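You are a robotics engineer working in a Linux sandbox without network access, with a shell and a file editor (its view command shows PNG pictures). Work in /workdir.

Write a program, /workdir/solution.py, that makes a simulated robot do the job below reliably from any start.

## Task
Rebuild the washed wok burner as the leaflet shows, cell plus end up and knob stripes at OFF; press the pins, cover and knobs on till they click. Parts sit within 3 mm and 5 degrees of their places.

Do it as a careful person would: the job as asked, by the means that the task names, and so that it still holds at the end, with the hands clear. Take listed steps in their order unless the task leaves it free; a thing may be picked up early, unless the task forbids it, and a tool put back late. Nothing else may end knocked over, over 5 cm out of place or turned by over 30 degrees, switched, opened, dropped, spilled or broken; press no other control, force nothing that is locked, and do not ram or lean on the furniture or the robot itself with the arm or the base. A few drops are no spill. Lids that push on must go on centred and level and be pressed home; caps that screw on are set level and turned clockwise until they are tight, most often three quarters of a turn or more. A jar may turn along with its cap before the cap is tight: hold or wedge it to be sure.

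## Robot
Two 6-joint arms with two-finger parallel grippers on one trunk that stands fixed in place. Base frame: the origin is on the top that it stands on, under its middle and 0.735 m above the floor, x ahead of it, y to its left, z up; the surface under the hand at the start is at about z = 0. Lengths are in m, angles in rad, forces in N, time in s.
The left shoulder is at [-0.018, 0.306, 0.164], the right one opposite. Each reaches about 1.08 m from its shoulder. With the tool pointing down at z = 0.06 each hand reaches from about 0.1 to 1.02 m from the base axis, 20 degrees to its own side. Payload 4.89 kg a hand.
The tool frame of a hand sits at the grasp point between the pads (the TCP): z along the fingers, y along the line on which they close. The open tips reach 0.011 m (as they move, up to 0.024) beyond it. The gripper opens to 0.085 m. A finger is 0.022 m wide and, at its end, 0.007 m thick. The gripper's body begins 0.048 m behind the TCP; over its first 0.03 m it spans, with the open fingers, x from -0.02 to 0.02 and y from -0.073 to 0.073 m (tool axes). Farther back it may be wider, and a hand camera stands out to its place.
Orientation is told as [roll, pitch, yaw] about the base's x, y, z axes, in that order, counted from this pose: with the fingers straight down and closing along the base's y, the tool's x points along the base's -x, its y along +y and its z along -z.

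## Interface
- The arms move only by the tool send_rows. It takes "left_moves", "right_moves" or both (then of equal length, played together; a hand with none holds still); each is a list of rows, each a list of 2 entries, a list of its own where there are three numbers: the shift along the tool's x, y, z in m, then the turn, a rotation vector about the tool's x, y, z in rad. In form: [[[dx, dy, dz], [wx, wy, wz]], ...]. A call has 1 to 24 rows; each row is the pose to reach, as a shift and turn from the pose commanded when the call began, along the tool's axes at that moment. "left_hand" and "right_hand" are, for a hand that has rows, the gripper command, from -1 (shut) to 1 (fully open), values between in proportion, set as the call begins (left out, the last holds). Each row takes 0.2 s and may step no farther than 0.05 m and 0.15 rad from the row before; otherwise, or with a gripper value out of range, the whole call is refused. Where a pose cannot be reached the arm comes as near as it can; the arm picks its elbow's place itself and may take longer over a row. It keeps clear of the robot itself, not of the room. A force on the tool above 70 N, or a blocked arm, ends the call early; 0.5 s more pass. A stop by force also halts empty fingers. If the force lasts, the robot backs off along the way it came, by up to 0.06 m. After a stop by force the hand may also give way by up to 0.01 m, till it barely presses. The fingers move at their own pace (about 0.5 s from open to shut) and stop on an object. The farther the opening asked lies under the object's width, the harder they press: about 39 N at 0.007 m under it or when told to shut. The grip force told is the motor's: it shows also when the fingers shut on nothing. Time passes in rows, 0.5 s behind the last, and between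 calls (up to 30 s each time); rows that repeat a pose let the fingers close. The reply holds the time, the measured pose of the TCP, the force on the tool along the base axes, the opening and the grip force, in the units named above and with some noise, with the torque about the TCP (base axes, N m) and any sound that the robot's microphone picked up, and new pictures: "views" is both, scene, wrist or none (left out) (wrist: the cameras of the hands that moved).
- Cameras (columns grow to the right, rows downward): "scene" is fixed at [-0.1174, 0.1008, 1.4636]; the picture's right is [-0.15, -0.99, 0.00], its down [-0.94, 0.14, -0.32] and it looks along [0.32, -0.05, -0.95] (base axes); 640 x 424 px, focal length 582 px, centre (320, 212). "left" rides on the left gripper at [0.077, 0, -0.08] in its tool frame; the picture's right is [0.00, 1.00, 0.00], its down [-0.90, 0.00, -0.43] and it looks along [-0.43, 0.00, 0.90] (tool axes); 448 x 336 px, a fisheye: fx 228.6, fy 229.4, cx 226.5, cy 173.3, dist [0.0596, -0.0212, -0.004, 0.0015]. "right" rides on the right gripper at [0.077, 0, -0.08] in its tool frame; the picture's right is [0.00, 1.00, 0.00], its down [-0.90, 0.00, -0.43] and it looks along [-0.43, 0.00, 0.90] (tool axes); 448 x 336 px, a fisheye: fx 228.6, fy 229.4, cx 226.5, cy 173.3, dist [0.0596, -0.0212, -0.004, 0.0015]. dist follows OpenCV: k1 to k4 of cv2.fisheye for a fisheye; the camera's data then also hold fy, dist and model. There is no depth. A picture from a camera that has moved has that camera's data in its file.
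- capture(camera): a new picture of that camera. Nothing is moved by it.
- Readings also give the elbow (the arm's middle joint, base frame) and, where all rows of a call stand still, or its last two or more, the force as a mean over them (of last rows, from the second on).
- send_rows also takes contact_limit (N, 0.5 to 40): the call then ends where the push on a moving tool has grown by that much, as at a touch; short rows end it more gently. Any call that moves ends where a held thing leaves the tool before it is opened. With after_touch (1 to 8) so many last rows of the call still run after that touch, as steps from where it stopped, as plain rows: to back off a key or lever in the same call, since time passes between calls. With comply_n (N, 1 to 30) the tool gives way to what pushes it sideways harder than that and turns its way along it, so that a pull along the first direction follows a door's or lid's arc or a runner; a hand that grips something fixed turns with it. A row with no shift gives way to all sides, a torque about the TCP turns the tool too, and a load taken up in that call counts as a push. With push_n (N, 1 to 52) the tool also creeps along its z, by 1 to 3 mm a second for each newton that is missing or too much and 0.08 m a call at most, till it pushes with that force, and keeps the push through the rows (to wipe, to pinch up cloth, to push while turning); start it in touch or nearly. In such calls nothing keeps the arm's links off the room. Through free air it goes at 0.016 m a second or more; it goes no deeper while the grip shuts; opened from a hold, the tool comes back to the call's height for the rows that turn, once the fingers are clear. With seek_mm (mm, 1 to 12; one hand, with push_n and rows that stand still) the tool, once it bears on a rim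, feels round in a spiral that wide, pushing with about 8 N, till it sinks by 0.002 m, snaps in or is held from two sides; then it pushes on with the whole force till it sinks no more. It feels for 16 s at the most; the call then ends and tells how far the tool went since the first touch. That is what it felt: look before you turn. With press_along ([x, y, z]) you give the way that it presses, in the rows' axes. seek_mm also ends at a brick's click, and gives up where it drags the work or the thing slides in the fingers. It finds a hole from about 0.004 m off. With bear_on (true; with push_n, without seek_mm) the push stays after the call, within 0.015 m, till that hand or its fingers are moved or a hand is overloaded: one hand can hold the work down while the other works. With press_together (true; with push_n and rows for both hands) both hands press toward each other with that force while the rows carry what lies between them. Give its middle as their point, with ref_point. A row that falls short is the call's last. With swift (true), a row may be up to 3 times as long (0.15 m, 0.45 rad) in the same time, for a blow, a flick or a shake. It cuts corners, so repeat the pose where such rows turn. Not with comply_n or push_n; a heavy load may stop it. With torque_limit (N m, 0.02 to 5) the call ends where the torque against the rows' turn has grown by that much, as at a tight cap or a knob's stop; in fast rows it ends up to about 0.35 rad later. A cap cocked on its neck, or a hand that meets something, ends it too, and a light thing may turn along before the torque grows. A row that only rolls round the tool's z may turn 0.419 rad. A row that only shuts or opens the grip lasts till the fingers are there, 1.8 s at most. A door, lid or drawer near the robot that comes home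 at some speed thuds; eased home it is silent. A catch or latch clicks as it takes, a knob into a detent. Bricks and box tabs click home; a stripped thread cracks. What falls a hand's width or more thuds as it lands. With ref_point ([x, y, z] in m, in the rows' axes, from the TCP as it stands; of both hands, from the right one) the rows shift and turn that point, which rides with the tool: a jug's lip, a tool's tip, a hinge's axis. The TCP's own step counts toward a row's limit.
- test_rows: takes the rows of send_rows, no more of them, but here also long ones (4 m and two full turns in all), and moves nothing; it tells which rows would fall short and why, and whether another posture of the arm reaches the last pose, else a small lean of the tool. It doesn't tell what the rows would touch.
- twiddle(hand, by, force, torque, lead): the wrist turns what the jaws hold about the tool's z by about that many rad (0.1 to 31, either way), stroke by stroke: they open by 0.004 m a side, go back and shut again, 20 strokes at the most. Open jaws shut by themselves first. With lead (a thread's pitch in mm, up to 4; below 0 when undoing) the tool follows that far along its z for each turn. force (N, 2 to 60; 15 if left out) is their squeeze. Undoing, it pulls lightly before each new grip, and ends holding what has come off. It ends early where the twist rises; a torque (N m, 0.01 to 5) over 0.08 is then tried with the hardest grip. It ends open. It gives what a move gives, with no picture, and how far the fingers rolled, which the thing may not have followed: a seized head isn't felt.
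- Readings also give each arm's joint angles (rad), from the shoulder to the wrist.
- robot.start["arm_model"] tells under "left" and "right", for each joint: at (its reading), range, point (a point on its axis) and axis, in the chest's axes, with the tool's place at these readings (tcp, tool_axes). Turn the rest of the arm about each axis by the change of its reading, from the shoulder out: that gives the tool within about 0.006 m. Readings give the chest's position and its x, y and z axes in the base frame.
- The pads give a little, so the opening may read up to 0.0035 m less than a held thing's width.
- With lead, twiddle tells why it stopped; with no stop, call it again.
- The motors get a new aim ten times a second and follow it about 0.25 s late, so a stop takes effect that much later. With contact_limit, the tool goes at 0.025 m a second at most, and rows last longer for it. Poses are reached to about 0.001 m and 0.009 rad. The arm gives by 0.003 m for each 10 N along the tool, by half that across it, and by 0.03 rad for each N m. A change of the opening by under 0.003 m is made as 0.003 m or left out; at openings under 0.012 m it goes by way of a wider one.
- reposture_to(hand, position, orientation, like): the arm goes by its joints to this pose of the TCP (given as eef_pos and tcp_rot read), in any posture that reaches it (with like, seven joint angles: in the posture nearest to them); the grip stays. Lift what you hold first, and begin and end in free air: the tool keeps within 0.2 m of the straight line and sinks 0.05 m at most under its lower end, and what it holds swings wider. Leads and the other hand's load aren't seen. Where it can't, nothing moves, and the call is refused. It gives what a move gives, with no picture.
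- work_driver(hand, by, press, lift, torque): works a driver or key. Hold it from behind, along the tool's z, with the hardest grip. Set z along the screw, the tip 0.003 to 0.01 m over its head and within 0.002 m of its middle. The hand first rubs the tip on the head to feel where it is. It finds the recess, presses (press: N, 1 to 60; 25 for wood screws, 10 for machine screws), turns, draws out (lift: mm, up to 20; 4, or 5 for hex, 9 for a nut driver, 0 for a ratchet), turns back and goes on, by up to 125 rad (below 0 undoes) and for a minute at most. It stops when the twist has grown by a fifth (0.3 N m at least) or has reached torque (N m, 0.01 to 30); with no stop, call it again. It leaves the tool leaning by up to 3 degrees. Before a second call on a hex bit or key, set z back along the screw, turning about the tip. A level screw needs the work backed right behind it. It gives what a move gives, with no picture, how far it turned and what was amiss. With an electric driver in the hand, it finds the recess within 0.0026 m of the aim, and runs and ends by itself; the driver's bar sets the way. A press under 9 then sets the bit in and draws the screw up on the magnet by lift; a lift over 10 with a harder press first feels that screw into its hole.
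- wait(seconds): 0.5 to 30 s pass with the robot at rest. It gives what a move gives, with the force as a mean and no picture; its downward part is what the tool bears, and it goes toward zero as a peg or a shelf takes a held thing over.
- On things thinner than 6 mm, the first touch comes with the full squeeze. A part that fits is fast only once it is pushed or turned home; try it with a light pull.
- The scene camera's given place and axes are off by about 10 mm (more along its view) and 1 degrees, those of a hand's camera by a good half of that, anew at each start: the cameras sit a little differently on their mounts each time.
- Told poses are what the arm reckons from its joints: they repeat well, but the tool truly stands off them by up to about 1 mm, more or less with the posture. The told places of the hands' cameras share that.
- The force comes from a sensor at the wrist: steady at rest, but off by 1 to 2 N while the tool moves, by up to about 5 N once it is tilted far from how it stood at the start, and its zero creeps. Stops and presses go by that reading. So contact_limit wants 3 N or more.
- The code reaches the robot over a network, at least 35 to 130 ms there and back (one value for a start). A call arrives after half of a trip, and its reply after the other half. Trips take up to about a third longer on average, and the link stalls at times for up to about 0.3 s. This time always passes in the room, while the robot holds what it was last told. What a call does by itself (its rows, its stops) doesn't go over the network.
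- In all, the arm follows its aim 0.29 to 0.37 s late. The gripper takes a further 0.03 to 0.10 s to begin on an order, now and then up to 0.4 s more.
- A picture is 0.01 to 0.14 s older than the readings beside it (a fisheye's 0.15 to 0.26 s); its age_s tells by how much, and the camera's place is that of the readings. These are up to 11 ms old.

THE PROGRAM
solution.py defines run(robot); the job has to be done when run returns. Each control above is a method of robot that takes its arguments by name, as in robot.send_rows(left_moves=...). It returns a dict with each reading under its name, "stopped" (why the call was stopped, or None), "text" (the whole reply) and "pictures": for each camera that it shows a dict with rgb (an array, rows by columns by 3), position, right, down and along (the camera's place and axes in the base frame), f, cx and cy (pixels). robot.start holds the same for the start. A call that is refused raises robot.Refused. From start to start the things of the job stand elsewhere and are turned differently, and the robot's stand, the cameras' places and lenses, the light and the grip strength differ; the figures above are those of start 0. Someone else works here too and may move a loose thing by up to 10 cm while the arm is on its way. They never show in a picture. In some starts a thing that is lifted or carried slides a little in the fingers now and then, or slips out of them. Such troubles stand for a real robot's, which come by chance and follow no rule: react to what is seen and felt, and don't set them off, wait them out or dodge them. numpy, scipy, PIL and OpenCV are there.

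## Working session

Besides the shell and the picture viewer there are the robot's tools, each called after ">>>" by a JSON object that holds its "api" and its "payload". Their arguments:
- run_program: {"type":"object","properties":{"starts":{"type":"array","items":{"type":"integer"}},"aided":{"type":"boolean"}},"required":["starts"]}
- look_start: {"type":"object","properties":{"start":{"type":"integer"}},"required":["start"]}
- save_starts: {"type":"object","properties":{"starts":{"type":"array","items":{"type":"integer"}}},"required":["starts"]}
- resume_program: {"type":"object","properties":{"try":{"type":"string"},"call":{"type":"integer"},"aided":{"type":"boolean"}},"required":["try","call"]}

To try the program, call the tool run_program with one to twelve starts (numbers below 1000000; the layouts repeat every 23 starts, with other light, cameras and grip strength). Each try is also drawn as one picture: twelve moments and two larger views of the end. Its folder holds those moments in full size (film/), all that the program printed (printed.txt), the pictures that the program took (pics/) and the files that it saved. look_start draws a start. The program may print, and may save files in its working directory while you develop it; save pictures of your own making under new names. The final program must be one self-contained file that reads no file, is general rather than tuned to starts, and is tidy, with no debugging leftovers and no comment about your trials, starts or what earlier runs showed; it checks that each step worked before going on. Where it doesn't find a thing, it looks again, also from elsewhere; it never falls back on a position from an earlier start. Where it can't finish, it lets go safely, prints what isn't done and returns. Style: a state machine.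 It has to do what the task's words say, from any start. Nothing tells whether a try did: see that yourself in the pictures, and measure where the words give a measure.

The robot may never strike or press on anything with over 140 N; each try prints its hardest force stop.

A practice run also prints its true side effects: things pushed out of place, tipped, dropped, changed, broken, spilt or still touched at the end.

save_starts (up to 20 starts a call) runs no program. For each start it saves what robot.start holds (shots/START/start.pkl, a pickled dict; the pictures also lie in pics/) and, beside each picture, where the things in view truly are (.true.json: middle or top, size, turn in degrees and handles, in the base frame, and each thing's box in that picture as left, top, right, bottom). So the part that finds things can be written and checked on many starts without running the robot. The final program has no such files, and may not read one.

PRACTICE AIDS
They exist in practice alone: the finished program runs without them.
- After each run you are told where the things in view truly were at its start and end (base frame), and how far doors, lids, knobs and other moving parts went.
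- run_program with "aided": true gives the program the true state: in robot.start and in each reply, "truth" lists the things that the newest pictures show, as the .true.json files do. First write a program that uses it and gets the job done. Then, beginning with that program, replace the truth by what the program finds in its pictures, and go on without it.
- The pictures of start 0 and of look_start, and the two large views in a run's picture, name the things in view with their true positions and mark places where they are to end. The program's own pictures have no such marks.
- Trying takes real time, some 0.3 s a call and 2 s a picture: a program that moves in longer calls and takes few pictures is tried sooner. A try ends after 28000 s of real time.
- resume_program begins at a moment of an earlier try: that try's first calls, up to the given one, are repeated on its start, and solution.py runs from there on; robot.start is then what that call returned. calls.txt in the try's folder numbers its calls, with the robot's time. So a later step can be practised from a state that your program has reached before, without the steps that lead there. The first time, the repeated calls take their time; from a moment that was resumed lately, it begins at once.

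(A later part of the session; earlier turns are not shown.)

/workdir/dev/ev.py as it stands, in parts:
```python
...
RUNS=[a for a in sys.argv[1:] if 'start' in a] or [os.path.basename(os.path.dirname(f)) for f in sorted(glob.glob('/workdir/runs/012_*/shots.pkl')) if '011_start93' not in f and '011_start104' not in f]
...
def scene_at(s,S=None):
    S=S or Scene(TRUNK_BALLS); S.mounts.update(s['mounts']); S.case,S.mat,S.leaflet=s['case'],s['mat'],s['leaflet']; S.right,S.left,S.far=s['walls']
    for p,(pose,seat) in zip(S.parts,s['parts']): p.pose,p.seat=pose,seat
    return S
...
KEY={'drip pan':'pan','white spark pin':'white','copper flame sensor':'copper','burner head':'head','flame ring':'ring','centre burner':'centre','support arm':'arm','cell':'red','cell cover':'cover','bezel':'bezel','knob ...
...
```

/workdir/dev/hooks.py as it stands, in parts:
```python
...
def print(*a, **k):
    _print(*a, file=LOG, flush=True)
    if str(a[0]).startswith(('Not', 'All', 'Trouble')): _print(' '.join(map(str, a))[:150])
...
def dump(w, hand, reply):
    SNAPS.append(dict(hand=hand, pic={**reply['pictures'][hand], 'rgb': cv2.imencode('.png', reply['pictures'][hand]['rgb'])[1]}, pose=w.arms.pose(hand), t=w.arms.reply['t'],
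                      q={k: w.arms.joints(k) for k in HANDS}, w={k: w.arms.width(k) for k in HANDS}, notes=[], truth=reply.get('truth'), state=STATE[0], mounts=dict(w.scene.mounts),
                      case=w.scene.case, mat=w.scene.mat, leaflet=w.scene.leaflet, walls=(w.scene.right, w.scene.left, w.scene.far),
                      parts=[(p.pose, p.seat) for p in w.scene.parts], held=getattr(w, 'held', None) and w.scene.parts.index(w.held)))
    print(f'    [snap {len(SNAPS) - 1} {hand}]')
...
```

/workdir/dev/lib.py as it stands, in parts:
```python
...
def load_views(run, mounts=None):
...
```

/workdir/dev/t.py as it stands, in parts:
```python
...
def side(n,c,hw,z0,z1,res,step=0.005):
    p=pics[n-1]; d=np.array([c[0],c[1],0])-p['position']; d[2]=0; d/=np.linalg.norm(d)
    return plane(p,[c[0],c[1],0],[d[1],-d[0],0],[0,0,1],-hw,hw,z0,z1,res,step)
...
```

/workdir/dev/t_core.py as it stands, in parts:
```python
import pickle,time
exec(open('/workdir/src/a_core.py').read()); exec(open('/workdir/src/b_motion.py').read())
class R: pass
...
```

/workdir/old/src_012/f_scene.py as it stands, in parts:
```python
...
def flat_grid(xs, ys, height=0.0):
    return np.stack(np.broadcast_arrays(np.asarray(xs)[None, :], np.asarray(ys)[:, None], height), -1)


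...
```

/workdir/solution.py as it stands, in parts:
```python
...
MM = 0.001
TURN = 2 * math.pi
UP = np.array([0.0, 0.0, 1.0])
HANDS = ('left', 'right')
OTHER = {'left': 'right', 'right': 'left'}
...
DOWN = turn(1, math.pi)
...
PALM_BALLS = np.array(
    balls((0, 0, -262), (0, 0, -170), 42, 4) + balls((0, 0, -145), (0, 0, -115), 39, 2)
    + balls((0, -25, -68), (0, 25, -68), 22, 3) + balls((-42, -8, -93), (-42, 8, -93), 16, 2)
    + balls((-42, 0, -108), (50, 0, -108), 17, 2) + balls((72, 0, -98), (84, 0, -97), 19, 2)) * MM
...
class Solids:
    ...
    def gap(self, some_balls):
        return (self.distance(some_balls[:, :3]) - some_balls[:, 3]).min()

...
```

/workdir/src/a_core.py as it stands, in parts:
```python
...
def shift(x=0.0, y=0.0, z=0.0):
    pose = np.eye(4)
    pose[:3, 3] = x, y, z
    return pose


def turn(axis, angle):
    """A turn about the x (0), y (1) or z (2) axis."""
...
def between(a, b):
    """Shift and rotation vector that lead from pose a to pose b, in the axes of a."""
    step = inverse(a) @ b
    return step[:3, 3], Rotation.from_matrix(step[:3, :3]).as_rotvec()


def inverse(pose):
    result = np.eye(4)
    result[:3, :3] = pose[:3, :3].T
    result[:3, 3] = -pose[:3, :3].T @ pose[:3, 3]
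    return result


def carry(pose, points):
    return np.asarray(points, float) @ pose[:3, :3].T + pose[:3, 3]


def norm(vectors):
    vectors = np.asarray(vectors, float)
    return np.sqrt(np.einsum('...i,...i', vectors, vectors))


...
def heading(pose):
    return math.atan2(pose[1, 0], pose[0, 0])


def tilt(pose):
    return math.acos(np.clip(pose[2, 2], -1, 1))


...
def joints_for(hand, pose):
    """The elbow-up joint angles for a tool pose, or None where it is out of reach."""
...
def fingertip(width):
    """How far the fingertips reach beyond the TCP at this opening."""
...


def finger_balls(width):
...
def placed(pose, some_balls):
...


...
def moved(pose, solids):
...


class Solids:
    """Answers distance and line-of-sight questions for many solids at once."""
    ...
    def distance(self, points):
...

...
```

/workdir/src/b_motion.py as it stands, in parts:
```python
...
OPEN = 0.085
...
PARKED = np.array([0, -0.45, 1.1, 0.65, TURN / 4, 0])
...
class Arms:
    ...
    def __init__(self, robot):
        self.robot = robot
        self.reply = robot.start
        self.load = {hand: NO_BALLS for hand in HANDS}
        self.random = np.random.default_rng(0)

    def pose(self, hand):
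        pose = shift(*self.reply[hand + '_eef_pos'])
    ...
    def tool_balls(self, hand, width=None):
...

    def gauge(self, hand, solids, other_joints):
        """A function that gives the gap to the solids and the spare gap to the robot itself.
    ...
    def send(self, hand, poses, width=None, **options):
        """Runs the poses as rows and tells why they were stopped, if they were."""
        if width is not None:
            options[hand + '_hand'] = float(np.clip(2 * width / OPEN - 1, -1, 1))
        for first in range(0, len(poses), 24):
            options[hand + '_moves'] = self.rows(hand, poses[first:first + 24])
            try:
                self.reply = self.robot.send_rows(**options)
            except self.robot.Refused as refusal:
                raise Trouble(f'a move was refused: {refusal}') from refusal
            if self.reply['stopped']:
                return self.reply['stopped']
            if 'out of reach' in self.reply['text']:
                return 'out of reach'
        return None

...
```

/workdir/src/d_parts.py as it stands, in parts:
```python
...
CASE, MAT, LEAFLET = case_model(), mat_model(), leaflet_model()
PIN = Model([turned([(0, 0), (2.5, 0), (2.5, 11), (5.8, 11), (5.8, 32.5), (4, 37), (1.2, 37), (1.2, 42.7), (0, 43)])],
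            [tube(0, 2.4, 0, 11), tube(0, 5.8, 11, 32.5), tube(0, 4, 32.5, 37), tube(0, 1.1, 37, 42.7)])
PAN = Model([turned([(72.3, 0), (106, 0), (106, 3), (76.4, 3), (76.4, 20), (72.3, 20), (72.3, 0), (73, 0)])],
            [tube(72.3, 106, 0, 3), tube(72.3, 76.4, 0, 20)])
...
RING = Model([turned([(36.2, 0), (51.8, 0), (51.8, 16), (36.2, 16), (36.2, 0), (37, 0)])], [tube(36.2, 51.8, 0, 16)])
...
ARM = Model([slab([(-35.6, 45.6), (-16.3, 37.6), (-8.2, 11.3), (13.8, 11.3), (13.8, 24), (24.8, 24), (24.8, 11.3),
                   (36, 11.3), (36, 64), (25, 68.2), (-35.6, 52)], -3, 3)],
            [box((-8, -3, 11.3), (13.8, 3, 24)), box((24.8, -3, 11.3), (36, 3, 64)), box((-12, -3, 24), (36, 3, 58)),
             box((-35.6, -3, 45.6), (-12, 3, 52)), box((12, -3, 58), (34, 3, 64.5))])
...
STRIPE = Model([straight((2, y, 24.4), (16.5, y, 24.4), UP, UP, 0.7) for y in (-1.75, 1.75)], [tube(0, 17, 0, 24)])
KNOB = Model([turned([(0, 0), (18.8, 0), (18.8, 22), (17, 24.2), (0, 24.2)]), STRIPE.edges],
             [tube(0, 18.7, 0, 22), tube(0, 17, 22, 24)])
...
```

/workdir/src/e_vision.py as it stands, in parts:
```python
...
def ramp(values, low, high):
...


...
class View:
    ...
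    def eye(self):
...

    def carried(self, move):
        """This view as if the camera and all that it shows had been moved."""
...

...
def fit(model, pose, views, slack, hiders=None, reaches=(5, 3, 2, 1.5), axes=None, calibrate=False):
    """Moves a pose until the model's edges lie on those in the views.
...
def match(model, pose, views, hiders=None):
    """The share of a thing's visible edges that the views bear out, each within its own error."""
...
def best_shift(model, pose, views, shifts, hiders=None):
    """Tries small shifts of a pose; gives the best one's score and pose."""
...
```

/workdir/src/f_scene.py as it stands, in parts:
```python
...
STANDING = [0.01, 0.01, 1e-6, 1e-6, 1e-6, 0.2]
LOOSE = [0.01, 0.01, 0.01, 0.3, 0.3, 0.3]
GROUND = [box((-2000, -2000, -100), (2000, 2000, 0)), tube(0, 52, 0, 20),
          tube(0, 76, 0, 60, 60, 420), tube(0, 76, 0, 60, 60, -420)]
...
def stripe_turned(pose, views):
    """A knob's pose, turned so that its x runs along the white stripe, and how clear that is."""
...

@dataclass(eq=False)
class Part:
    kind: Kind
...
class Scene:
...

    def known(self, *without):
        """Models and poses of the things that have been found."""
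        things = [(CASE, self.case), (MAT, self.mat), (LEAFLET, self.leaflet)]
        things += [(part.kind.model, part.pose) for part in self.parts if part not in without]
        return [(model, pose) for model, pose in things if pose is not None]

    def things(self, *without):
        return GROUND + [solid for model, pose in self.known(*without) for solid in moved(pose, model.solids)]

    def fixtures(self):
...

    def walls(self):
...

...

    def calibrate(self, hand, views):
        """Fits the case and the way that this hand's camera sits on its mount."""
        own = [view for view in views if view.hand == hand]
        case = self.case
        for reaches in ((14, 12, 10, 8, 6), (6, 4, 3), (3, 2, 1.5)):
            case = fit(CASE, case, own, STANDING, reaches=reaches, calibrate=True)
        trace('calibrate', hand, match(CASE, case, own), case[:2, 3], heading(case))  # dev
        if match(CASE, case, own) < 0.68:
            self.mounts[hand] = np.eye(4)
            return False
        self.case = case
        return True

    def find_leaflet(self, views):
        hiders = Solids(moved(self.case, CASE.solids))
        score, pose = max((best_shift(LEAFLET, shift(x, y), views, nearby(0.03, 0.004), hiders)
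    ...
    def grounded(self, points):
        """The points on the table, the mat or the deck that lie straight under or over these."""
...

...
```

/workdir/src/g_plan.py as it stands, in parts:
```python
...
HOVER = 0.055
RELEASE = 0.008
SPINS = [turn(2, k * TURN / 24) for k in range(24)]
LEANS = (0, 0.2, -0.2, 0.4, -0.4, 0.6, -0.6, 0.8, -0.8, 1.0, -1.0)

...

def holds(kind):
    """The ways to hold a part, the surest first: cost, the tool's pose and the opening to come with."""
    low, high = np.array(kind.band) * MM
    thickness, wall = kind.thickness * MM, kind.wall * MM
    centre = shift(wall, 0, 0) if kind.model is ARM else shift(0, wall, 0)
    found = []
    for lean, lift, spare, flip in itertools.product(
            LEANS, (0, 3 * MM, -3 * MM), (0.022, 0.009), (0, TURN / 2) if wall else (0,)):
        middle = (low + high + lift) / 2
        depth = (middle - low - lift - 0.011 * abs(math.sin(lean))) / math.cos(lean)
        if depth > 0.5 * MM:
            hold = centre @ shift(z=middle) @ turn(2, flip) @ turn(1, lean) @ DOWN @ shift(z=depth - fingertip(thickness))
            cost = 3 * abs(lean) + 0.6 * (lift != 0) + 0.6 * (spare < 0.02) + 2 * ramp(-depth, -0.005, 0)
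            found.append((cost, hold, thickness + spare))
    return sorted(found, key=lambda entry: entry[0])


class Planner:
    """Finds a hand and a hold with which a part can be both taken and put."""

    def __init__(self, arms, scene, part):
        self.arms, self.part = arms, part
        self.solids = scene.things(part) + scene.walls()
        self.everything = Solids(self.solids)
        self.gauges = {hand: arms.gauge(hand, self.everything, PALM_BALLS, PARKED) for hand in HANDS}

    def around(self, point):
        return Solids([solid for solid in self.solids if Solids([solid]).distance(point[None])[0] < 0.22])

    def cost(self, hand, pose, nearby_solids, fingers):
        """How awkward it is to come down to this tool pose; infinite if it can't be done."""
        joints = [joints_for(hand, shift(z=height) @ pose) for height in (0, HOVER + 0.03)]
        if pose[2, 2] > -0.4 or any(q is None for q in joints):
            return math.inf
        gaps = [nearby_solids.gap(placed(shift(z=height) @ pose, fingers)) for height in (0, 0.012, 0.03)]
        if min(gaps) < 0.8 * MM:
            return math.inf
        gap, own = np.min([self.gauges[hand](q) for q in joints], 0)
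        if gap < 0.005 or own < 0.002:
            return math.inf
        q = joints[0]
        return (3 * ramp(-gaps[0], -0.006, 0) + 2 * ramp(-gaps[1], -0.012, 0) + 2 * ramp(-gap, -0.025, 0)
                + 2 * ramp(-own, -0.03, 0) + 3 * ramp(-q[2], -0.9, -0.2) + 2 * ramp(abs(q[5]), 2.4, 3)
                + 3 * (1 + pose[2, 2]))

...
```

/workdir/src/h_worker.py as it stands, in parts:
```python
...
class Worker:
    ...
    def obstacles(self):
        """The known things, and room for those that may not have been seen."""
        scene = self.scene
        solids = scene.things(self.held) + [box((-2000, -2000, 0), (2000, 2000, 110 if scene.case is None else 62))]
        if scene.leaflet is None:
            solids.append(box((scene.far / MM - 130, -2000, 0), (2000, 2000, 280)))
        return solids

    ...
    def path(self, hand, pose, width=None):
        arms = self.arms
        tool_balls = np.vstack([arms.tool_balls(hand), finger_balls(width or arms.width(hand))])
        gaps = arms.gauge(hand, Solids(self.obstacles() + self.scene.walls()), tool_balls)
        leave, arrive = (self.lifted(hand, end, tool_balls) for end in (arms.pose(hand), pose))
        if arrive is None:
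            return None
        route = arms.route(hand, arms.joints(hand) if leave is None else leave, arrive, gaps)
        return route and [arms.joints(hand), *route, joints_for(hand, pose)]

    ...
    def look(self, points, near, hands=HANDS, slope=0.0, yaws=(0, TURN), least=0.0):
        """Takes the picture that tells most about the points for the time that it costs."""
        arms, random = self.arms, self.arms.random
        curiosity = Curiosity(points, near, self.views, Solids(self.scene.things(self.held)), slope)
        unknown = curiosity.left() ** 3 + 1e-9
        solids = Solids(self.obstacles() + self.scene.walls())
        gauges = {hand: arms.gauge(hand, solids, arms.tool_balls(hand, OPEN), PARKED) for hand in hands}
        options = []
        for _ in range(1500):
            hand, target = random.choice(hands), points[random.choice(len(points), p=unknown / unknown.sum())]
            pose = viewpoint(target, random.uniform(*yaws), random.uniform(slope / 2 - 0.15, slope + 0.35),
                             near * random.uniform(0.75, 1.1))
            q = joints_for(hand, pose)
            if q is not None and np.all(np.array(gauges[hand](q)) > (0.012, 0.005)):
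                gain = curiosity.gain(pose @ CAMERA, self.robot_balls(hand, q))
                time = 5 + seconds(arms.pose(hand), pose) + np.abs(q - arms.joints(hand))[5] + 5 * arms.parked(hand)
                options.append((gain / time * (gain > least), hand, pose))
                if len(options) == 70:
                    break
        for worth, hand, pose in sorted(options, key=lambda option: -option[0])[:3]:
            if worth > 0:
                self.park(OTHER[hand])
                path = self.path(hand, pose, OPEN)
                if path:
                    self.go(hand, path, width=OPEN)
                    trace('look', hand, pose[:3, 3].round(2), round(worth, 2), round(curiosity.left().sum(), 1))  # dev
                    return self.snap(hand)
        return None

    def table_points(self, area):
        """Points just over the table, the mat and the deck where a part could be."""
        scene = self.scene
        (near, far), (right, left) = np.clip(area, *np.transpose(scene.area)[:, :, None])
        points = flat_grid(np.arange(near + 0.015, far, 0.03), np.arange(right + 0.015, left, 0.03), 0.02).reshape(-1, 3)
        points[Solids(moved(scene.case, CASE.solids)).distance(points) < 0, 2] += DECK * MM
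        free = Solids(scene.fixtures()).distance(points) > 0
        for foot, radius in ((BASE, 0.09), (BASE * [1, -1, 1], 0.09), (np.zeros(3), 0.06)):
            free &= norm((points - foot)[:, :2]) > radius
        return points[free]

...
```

```bash
cd /workdir; export OMP_NUM_THREADS=1 OPENBLAS_NUM_THREADS=1
python3 - <<'E'
s=open('src/b_motion.py').read()
s=s.replace("        self.random = np.random.default_rng(0)\n","        self.random = np.random.default_rng(0)\n        self.clicked = False\n")
s=s.replace("""            if self.reply['stopped']:
""","""            self.clicked |= 'snap' in self.reply['text']
            if self.reply['stopped']:
""")
open('src/b_motion.py','w').write(s)

s=open('src/g_plan.py').read()
a=s.index('def holds('); b=s.index('    def around(')
s=s[:a]+'''def holds(kind):
    """The ways to hold a part, the surest first: cost, the tool's pose and the opening to come with.

    The pads' lowest corner lies near the foot of the band, and their tips cross the part's axis
    in their middle or toward one side.
    """
    low, high = kind.band
    centre = shift(kind.wall * MM, 0, 0) if kind.model is ARM else shift(0, kind.wall * MM, 0)
    lifts = (0, 3, -3) + ((-10,) if kind.model is PIN else ())
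    found = []
    for lean, lift, aside, spare, flip in itertools.product(
            LEANS, lifts, (0, -5, 5), (22, 9), (0, TURN / 2) if kind.wall else (0,)):
        slant = abs(math.sin(lean))
        foot = low + lift + (PAD + aside) * slant
        contact = min(high - foot, (PAD - aside) / (slant + 1e-9))
        if contact > 3.5 and (lean or not aside):
            hold = (centre @ shift(z=foot * MM) @ turn(2, flip) @ turn(1, lean) @ DOWN
                    @ shift(-aside * np.sign(lean) * MM, 0, -fingertip(kind.thickness * MM)))
            cost = 3 * abs(lean) + 0.2 * abs(lift) + 0.04 * (aside + 5) + 0.6 * (spare < 20) + 2 * ramp(-contact, -8, -3)
            found.append((cost, hold, (kind.thickness + spare) * MM))
    return sorted(found, key=lambda entry: entry[0])


class Planner:
    """Finds a hand and a hold with which a part can be both taken and put."""

    def __init__(self, arms, scene, part):
        self.arms, self.part = arms, part
        self.solids = scene.things(part) + scene.walls()
        self.gauges = {hand: arms.gauge(hand, Solids(self.solids), PARKED) for hand in HANDS}

'''+s[b:]
s=s.replace("RELEASE = 0.008\n","RELEASE = 0.008\nPAD = 11\n")
s=s.replace("[self.gauges[hand](q) for q in joints]","[self.gauges[hand](q, PALM_BALLS, fingers) for q in joints]")
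s=s.replace("""        joints = [joints_for(hand, shift(z=height) @ pose) for height in (0, HOVER + 0.03)]
        if pose[2, 2] > -0.4 or any(q is None for q in joints):
            return math.inf
        gaps = [nearby_solids.gap(placed(shift(z=height) @ pose, fingers)) for height in (0, 0.012, 0.03)]
        if min(gaps) < 0.8 * MM:
            return math.inf
""","""        if pose[2, 2] > -0.4 or nearby_solids.gap(placed(pose, fingers)) < 0.8 * MM:
            return math.inf
        joints = [joints_for(hand, shift(z=height) @ pose) for height in (0, HOVER, HOVER + 0.04)]
        gaps = [nearby_solids.gap(placed(shift(z=height) @ pose, fingers)) for height in (0, 0.012, 0.03)]
        if min(gaps) < 0.8 * MM or any(q is None for q in joints):
            return math.inf
""")
s=s.replace("gap < 0.005 or own < 0.002","gap < 0.005 or own < 0.004")
open('src/g_plan.py','w').write(s)

s=open('src/h_worker.py').read()
s=s.replace("""        gaps = arms.gauge(hand, Solids(self.obstacles() + self.scene.walls()), tool_balls)
""","""        gaps = arms.gauge(hand, Solids(self.obstacles() + self.scene.walls()), arms.joints(OTHER[hand]))
""")
s=s.replace("arms.joints(hand) if leave is None else leave, arrive, gaps)","arms.joints(hand) if leave is None else leave, arrive, lambda q: gaps(q, tool_balls))")
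s=s.replace("arms.gauge(hand, solids, arms.tool_balls(hand, OPEN), PARKED) for hand in hands}","arms.gauge(hand, solids, PARKED) for hand in hands}\n        tool_balls = np.vstack([PALM_BALLS, finger_balls(OPEN)])")
s=s.replace("gauges[hand](q))","gauges[hand](q, tool_balls))")
s=s.replace("110 if scene.case is None","135 if scene.case is None")
a=s.index('    def table_points('); b=s.index('    def calibrate(')
s=s[:a]+'''    def table_points(self, area):
        """Points just over the table, the mat and the deck where a part could be."""
        points = flat_grid(*(np.arange(low + 0.015, high, 0.03) for low, high in self.scene.within(area)))
        points = self.scene.grounded(points.reshape(-1, 3)) + 0.02 * UP
        return points[Solids(self.scene.fixtures()).distance(points) > 0]

'''+s[b:]
open('src/h_worker.py','w').write(s)

s=open('src/f_scene.py').read()
s=s.replace('''    def known(self, *without):
        """Models and poses of the things that have been found."""
        things = [(CASE, self.case), (MAT, self.mat), (LEAFLET, self.leaflet)]
        things += [(part.kind.model, part.pose) for part in self.parts if part not in without]
        return [(model, pose) for model, pose in things if pose is not None]

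    def things(self, *without):
        return GROUND + [solid for model, pose in self.known(*without) for solid in moved(pose, model.solids)]
''','''    def within(self, area):
        return np.clip(area, *np.transpose(self.area)[:, :, None])

    def things(self, *without):
        """The solids of all that has been found."""
        known = [(CASE, self.case), (MAT, self.mat), (LEAFLET, self.leaflet)]
        known += [(part.kind.model, part.pose) for part in self.parts if part not in without]
        return GROUND + [solid for model, pose in known if pose is not None for solid in moved(pose, model.solids)]

    def on_case(self, case):
        """The solids of the seated parts, for a case at this pose."""
        return GROUND + [solid for part in self.parts if part.seat is not None
                         for solid in moved(case @ part.seat, part.kind.model.solids)]
''')
s=s.replace('''            case = fit(CASE, case, own, STANDING, reaches=reaches, calibrate=True)
        trace('calibrate', hand, match(CASE, case, own), case[:2, 3], heading(case))  # dev
        if match(CASE, case, own) < 0.68:
''','''            hiders = Solids(self.on_case(case))
            case = fit(CASE, case, own, STANDING, hiders, reaches, calibrate=True)
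        trace('calibrate', hand, match(CASE, case, own, hiders), case[:2, 3], heading(case))  # dev
        if match(CASE, case, own, hiders) < 0.68:
''')
s=s.replace('''        self.case = case
        return True
''','''        self.case = case
        for part in self.parts:
            part.pose = part.pose if part.seat is None else case @ part.seat
        return True
''')
s=s.replace('''@dataclass(eq=False)
class Part:''','''def stripe_aligned(pose, views):
    """A knob's pose, turned so that its x runs exactly along the edges of its stripe."""
    pose = stripe_turned(pose, views)[0]
    stripe = fit(STRIPE, pose, views, [MM, MM, 1e-6, 1e-6, 1e-6, 0.1], None, (3, 2, 1.5, 1.5), pose[:3, :3])
    return pose @ turn(2, between(pose, stripe)[1][2])


def held_pose(model, expected, views, down):
    """A held part's pose in the tool's frame, and the views that still show it so.

    Since the older views it may have slid down the pads.
    """
    sag = 0.05 if model in (PAN, RING) else 0.01
    slack, newest = [2 * MM, 0.7 * MM, 0.5 * MM, sag, 0.015, 0.01], views[-1:]
    if model is KNOB:
        expected = stripe_aligned(expected, newest)
    pose = fit(model, expected, views, slack, None, (4, 3, 2, 1.5))
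    slid = best_shift(model, pose, newest, np.outer(np.arange(3, 13, 0.5) * MM, down))[1]
    slid = fit(model, slid, newest, slack, None, (3, 2, 1.5))
    trace('held', round(match(model, pose, newest), 2), round(match(model, slid, newest), 2), ((slid - pose)[:3, 3] / MM).round(1))  # dev
    if match(model, slid, newest) > max(match(model, pose, newest) + 0.15, 0.4):
        pose, views = slid, newest
    return (stripe_aligned(pose, newest) if model is KNOB else pose), views


def astray(kind, pose, seat):
    """How far a part is off its seat, as a share of the 3 mm and 5 degrees that are allowed."""
    error = inverse(seat) @ pose
    angle = tilt(error) if kind.round else norm(between(seat, pose)[1])
    return max(norm(carry(error, kind.model.middle) - kind.model.middle) / 0.003, angle / math.radians(5))


@dataclass(eq=False)
class Part:''')
s+='''
    def fit_case(self, views, hiders):
        """The case's pose as these views show it, or None if it isn't about where it was."""
        hiders = Solids(self.on_case(self.case) + hiders)
        case = fit(CASE, self.case, views, [2 * MM, 2 * MM, 0.5 * MM, 0.002, 0.002, 0.01], hiders, (4, 3, 2, 1.5))
        trace('case', (between(self.case, case)[0] / MM).round(2), between(self.case, case)[1].round(4), round(match(CASE, case, views, hiders), 2))  # dev
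        return case if match(CASE, case, views, hiders) > 0.35 else None

    def measure_seated(self, part, views, seat):
        """A part's pose at its seat: snug unless another fits clearly better; None if it isn't there."""
        model, hiders = part.kind.model, Solids(self.things(part)[1:])
        starts = [(seat, [MM, MM, 0.3 * MM, 0.005, 0.005, 0.01], 0)]
        starts += [(shift(z=share * part.kind.entry * MM) @ seat, LOOSE, 0.12) for share in (0, 0.5, 1)]
        results = []
        for pose, slack, handicap in starts:
            pose = fit(model, pose, views, slack, hiders, (6, 4, 3, 2, 1.5) if handicap else (3, 2, 1.5))
            results.append((match(model, pose, views, hiders) - handicap, pose))
        score, pose = max(results, key=lambda entry: entry[0])
        pose = stripe_aligned(pose, views) if model is KNOB else pose
        trace('seated', part.kind.name, [round(float(r[0]), 2) for r in results], (between(seat, pose)[0] / MM).round(1), np.degrees(between(seat, pose)[1]).round(1), round(astray(part.kind, pose, seat), 2))  # dev
        return pose if score > 0.25 else None
'''
open('src/f_scene.py','w').write(s)
E
cat > dev/t_held.py <<'E'
exec(open('/workdir/dev/ev.py').read())
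def f(run):
    global trace
    mounts={h:np.eye(4) for h in HANDS}; V,_=load_views(run,mounts); mounts.update(V[-1].info['mounts']); out={}; L=[]
    trace=lambda *a: L.append(a)
    def add(k,name,x): out.setdefault(k,[]).append((name,x))
    for i,v in enumerate(V):
        s=v.info
        if s['state'] not in('reach','take','bring','check'): continue
        S=scene_at(s); S.mounts=mounts
        k=s['held'] if s['held'] is not None else (next((j for j,p in enumerate(S.parts) if p.seat is None),17)-(s['state']=='check'))
        p=S.parts[k]; m=p.kind.model; name=KEY[p.kind.name]; H=Solids(S.things(p))
        if s['held'] is None and s['state']!='check':
            pose=fit(m,p.pose,[v],[0.004,0.004,1e-6,1e-6,1e-6,1e-6 if p.kind.round else 0.05],H,(4,3,2,1.5)); last=pose; tool0=s['pose']; G=[]
            add('hover' if s['state']=='reach' else 'bottom',name,(match(m,pose,[v],H),norm((pose-p.pose)[:3,3])/MM))
        elif s['held'] is not None:
            if not G: rel=inverse(tool0)@last
            G.append(v.carried(inverse(s['pose']))); old=rel; n=len(G); rel,G=held_pose(m,rel,G,-s['pose'][2,:3])
            add('held',name,(L[-1][1],L[-1][2]-L[-1][1],len(G)<n,*(((rel-old)[:3,3])/MM)))
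            if s['state']=='bring': S.fit_case([v],moved(s['pose']@rel,m.solids)); add('case',name,(L[-1][3],norm(L[-1][1])))
        else:
            c=S.fit_case([v],[]); S.measure_seated(p,[v],(S.case if c is None else c)@p.seat); add('check',name,(L[-1][2][0],max(L[-1][2][1:])-L[-1][2][0],L[-1][5],c is None))
    return out
import multiprocessing as mp
with mp.Pool(2) as P: R=P.map(f,[r for r in RUNS if 'start10' not in r])
pickle.dump(R,open('/tmp/held.pkl','wb'))
for k,cols in (('hover','match shift'),('bottom','match shift'),('held','match gain slid dx dy dz'),('case','match shift'),('check','match gain astray nocase')):
    print(k,cols)
    for name in KEY.values():
        a=np.array([x for r in R for n,x in r.get(k,[]) if n==name],float)
        if len(a): print(f'  {name:7s}{len(a):3d} '+' | '.join(' '.join(f'{x:.2f}' for x in [*np.sort(c)[:2],np.median(c),*np.sort(c)[-2:]]) for c in a.T))
E
python3 dev/t_held.py
```

```text
hover match shift
  pan     13 0.07 0.67 0.74 0.86 0.86 | 0.24 0.29 0.78 1.56 1.96
  white   11 0.41 0.44 0.49 0.62 0.71 | 0.27 0.31 0.78 1.28 1.41
  copper  12 0.16 0.27 0.60 0.69 0.73 | 0.00 0.27 0.88 2.25 2.35
  head     9 0.50 0.57 0.58 0.64 0.69 | 0.19 0.74 1.03 1.69 1.85
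  ring    10 0.70 0.76 0.83 0.86 0.86 | 0.15 0.21 0.59 1.27 1.88
  centre  11 0.66 0.66 0.75 0.78 0.79 | 0.15 0.25 0.79 1.27 2.86
  arm     45 0.04 0.63 0.72 0.79 0.80 | 0.02 0.12 0.74 1.93 1.98
  red      7 0.51 0.61 0.62 0.66 0.73 | 0.17 0.39 0.87 1.41 1.78
  cover    7 0.75 0.77 0.78 0.78 0.79 | 0.59 0.65 0.75 0.85 1.35
  bezel   12 0.53 0.56 0.69 0.75 0.76 | 0.16 0.16 0.56 3.11 4.88
  knob    12 0.70 0.72 0.75 0.78 0.78 | 0.33 0.35 0.98 1.67 1.74
bottom match shift
  pan     12 0.05 0.47 0.63 0.79 0.80 | 0.06 0.08 0.30 0.53 2.24
  white   11 0.37 0.40 0.46 0.58 0.63 | 0.11 0.28 0.44 1.13 1.61
  copper  11 0.42 0.54 0.60 0.67 0.68 | 0.15 0.24 0.61 0.82 1.33
  head     9 0.48 0.48 0.58 0.62 0.66 | 0.07 0.13 0.30 0.42 0.94
  ring    10 0.28 0.53 0.74 0.80 0.81 | 0.07 0.11 0.31 0.53 2.27
  centre  11 0.54 0.55 0.66 0.74 0.77 | 0.12 0.15 0.36 0.59 0.73
  arm     44 0.59 0.64 0.71 0.78 0.79 | 0.01 0.07 0.28 0.63 0.86
  red      7 0.55 0.58 0.64 0.67 0.68 | 0.18 0.21 0.27 0.49 0.80
  cover    7 0.56 0.68 0.69 0.74 0.79 | 0.03 0.22 0.52 0.60 0.61
  bezel   12 0.36 0.43 0.67 0.73 0.77 | 0.08 0.26 0.45 0.83 1.86
  knob    12 0.59 0.60 0.67 0.77 0.77 | 0.38 0.50 0.86 1.75 2.12
held match gain slid dx dy dz
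  pan     33 0.19 0.46 0.74 0.84 0.86 | -0.23 -0.22 -0.11 0.35 0.64 | 0.00 0.00 0.00 1.00 1.00 | -1.88 -1.40 -0.02 1.65 1.87 | -0.65 -0.25 0.12 1.71 2.16 | -1.27 -0.49 0.03 1.63 8.25
  white   35 0.31 0.32 0.40 0.52 0.52 | -0.34 -0.28 -0.12 -0.01 0.00 | 0.00 0.00 0.00 0.00 0.00 | -1.01 -0.39 -0.05 0.64 0.67 | -0.45 -0.39 -0.05 0.62 1.06 | -0.07 -0.04 0.01 0.16 0.17
  copper  33 0.20 0.31 0.45 0.55 0.60 | -0.36 -0.33 -0.10 0.05 0.12 | 0.00 0.00 0.00 0.00 0.00 | -0.57 -0.53 -0.10 0.36 1.11 | -1.04 -0.37 0.06 0.50 0.68 | -0.11 -0.04 0.03 0.08 0.09
  head    27 0.55 0.57 0.64 0.71 0.74 | -0.30 -0.26 -0.08 0.00 0.01 | 0.00 0.00 0.00 0.00 0.00 | -0.49 -0.46 0.08 0.80 0.99 | -0.32 -0.29 0.01 0.95 1.63 | -0.84 -0.53 -0.19 0.30 0.64
  ring    27 0.14 0.16 0.75 0.81 0.87 | -0.31 -0.25 -0.08 0.03 0.04 | 0.00 0.00 0.00 0.00 0.00 | -4.52 -3.32 -0.05 0.59 1.27 | -0.92 -0.73 -0.02 0.40 0.53 | -1.26 -0.64 -0.18 0.06 0.11
  centre  27 0.44 0.48 0.61 0.72 0.73 | -0.53 -0.50 -0.24 -0.10 -0.06 | 0.00 0.00 0.00 0.00 0.00 | -0.18 -0.16 0.08 0.42 0.81 | -0.37 -0.19 0.05 1.02 1.12 | -0.36 -0.35 -0.14 0.10 0.15
  arm    145 0.22 0.31 0.59 0.73 0.73 | -0.16 -0.16 0.02 0.18 0.27 | 0.00 0.00 0.00 1.00 1.00 | -4.76 -1.28 0.07 1.25 2.16 | -1.24 -1.21 -0.03 1.55 1.55 | -0.06 -0.05 0.01 11.11 11.51
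  red     21 0.57 0.58 0.62 0.68 0.68 | -0.26 -0.24 -0.09 -0.01 0.01 | 0.00 0.00 0.00 0.00 0.00 | -0.75 -0.62 0.05 0.49 0.52 | -0.46 -0.41 0.02 0.68 0.84 | -0.27 -0.25 -0.00 0.27 0.39
  cover   34 0.52 0.53 0.64 0.70 0.75 | -0.43 -0.40 -0.28 -0.16 -0.15 | 0.00 0.00 0.00 0.00 0.00 | -0.11 -0.09 0.03 0.74 0.90 | -0.50 -0.23 0.01 0.47 0.79 | -0.56 -0.54 -0.02 0.21 0.25
  bezel   36 0.38 0.44 0.60 0.67 0.68 | -0.44 -0.38 -0.13 -0.01 0.00 | 0.00 0.00 0.00 0.00 0.00 | -0.37 -0.28 -0.00 0.69 0.90 | -0.31 -0.29 0.02 0.54 0.84 | -0.80 -0.78 -0.02 0.20 0.21
  knob    36 0.48 0.49 0.67 0.77 0.79 | -0.51 -0.48 -0.20 -0.07 -0.03 | 0.00 0.00 0.00 0.00 0.00 | -0.34 -0.20 0.09 0.52 0.58 | -0.67 -0.54 0.06 0.87 0.98 | -0.36 -0.35 -0.13 0.07 0.09
case match shift
  pan     22 0.73 0.75 0.81 0.85 0.88 | 0.22 0.42 0.94 1.44 1.64
  white   24 0.71 0.74 0.79 0.84 0.85 | 0.38 0.39 0.71 1.44 1.47
  copper  22 0.68 0.69 0.77 0.88 0.88 | 0.51 0.54 0.86 1.39 1.52
  head    18 0.71 0.75 0.81 0.85 0.87 | 0.18 0.31 0.67 1.21 1.21
  ring    18 0.69 0.69 0.76 0.81 0.81 | 0.26 0.45 0.94 2.12 2.68
  centre  18 0.74 0.74 0.79 0.84 0.85 | 0.15 0.41 0.80 2.60 2.68
  arm    102 0.69 0.69 0.80 0.86 0.86 | 0.07 0.23 0.76 1.50 1.79
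  red     14 0.76 0.77 0.82 0.85 0.86 | 0.27 0.29 0.62 1.09 1.14
  cover   27 0.68 0.71 0.80 0.85 0.85 | 0.13 0.21 0.50 1.10 1.10
  bezel   24 0.57 0.57 0.70 0.78 0.80 | 0.26 0.41 0.79 1.14 1.33
  knob    24 0.55 0.56 0.69 0.80 0.82 | 0.27 0.36 0.93 1.33 1.72
check match gain astray nocase
  pan     11 0.77 0.80 0.86 0.89 0.90 | -0.13 -0.13 -0.12 -0.10 -0.09 | 0.10 0.15 0.23 0.31 0.33 | 0.00 0.00 0.00 0.00 0.00
  white   11 0.39 0.47 0.56 0.60 0.66 | -0.13 -0.12 -0.07 -0.03 0.00 | 0.01 0.02 0.23 0.31 0.31 | 0.00 0.00 0.00 0.00 0.00
  copper  11 0.10 0.41 0.53 0.65 0.67 | -0.29 -0.13 -0.11 -0.06 -0.03 | 0.04 0.09 0.20 0.26 0.27 | 0.00 0.00 0.00 0.00 0.00
  head     9 0.59 0.60 0.62 0.67 0.70 | -0.13 -0.11 -0.09 -0.08 -0.04 | 0.15 0.19 0.22 0.26 0.40 | 0.00 0.00 0.00 0.00 0.00
  ring     9 0.70 0.71 0.73 0.78 0.87 | -0.20 -0.14 -0.11 -0.09 -0.06 | 0.10 0.11 0.20 0.26 0.28 | 0.00 0.00 0.00 0.00 0.00
  centre   9 0.65 0.65 0.68 0.73 0.80 | -0.29 -0.14 -0.13 -0.09 -0.07 | 0.05 0.07 0.17 0.24 0.30 | 0.00 0.00 0.00 0.00 0.00
  arm     42 0.31 0.52 0.66 0.77 0.84 | -0.41 -0.30 -0.12 0.02 0.07 | 0.06 0.06 0.14 2.71 5.97 | 0.00 0.00 0.00 0.00 0.00
  red      7 0.48 0.52 0.54 0.56 0.56 | -0.18 -0.09 -0.07 -0.04 0.00 | 0.06 0.10 0.15 0.20 2.87 | 0.00 0.00 0.00 0.00 0.00
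  cover    6 0.50 0.52 0.71 0.74 0.76 | -0.13 -0.11 -0.09 -0.08 -0.07 | 0.06 0.06 0.09 0.14 0.15 | 0.00 0.00 0.00 0.00 0.00
  bezel   12 0.66 0.66 0.69 0.71 0.77 | -0.17 -0.17 -0.12 -0.09 -0.08 | 0.14 0.15 0.21 0.43 0.44 | 0.00 0.00 0.00 0.00 0.00
  knob    12 0.57 0.57 0.65 0.74 0.75 | -0.21 -0.14 -0.07 0.01 0.02 | 0.09 0.17 0.40 0.73 1.90 | 0.00 0.00 0.00 0.00 0.00
```

```bash
cd /workdir && wc -l src/* dev/*.py
```

```text
   246 src/a_core.py
   141 src/b_motion.py
    86 src/c_models.py
   113 src/d_parts.py
   203 src/e_vision.py
   417 src/f_scene.py
   159 src/g_plan.py
   141 src/h_worker.py
   248 src/i_job.py
    14 dev/aid_pin.py
    73 dev/base.py
    10 dev/build.py
    46 dev/case_fit.py
    43 dev/col_fit.py
    71 dev/ev.py
    69 dev/fit.py
    33 dev/geo.py
    47 dev/hooks.py
    28 dev/kin.py
    57 dev/lib.py
    23 dev/m1.py
    19 dev/m2.py
    23 dev/m3.py
    33 dev/m4.py
    33 dev/m5.py
    35 dev/m6.py
    40 dev/meas.py
    32 dev/meas2.py
    35 dev/meas3.py
    23 dev/meas4.py
    14 dev/mont.py
     9 dev/mont2.py
    14 dev/t.py
     9 dev/t_a.py
     8 dev/t_case.py
    15 dev/t_core.py
    13 dev/t_crop.py
    17 dev/t_find.py
    31 dev/t_held.py
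    15 dev/t_leaf.py
    11 dev/t_mat.py
    13 dev/t_moves.py
    17 dev/t_slide.py
     8 dev/t_x.py
  2735 total
```

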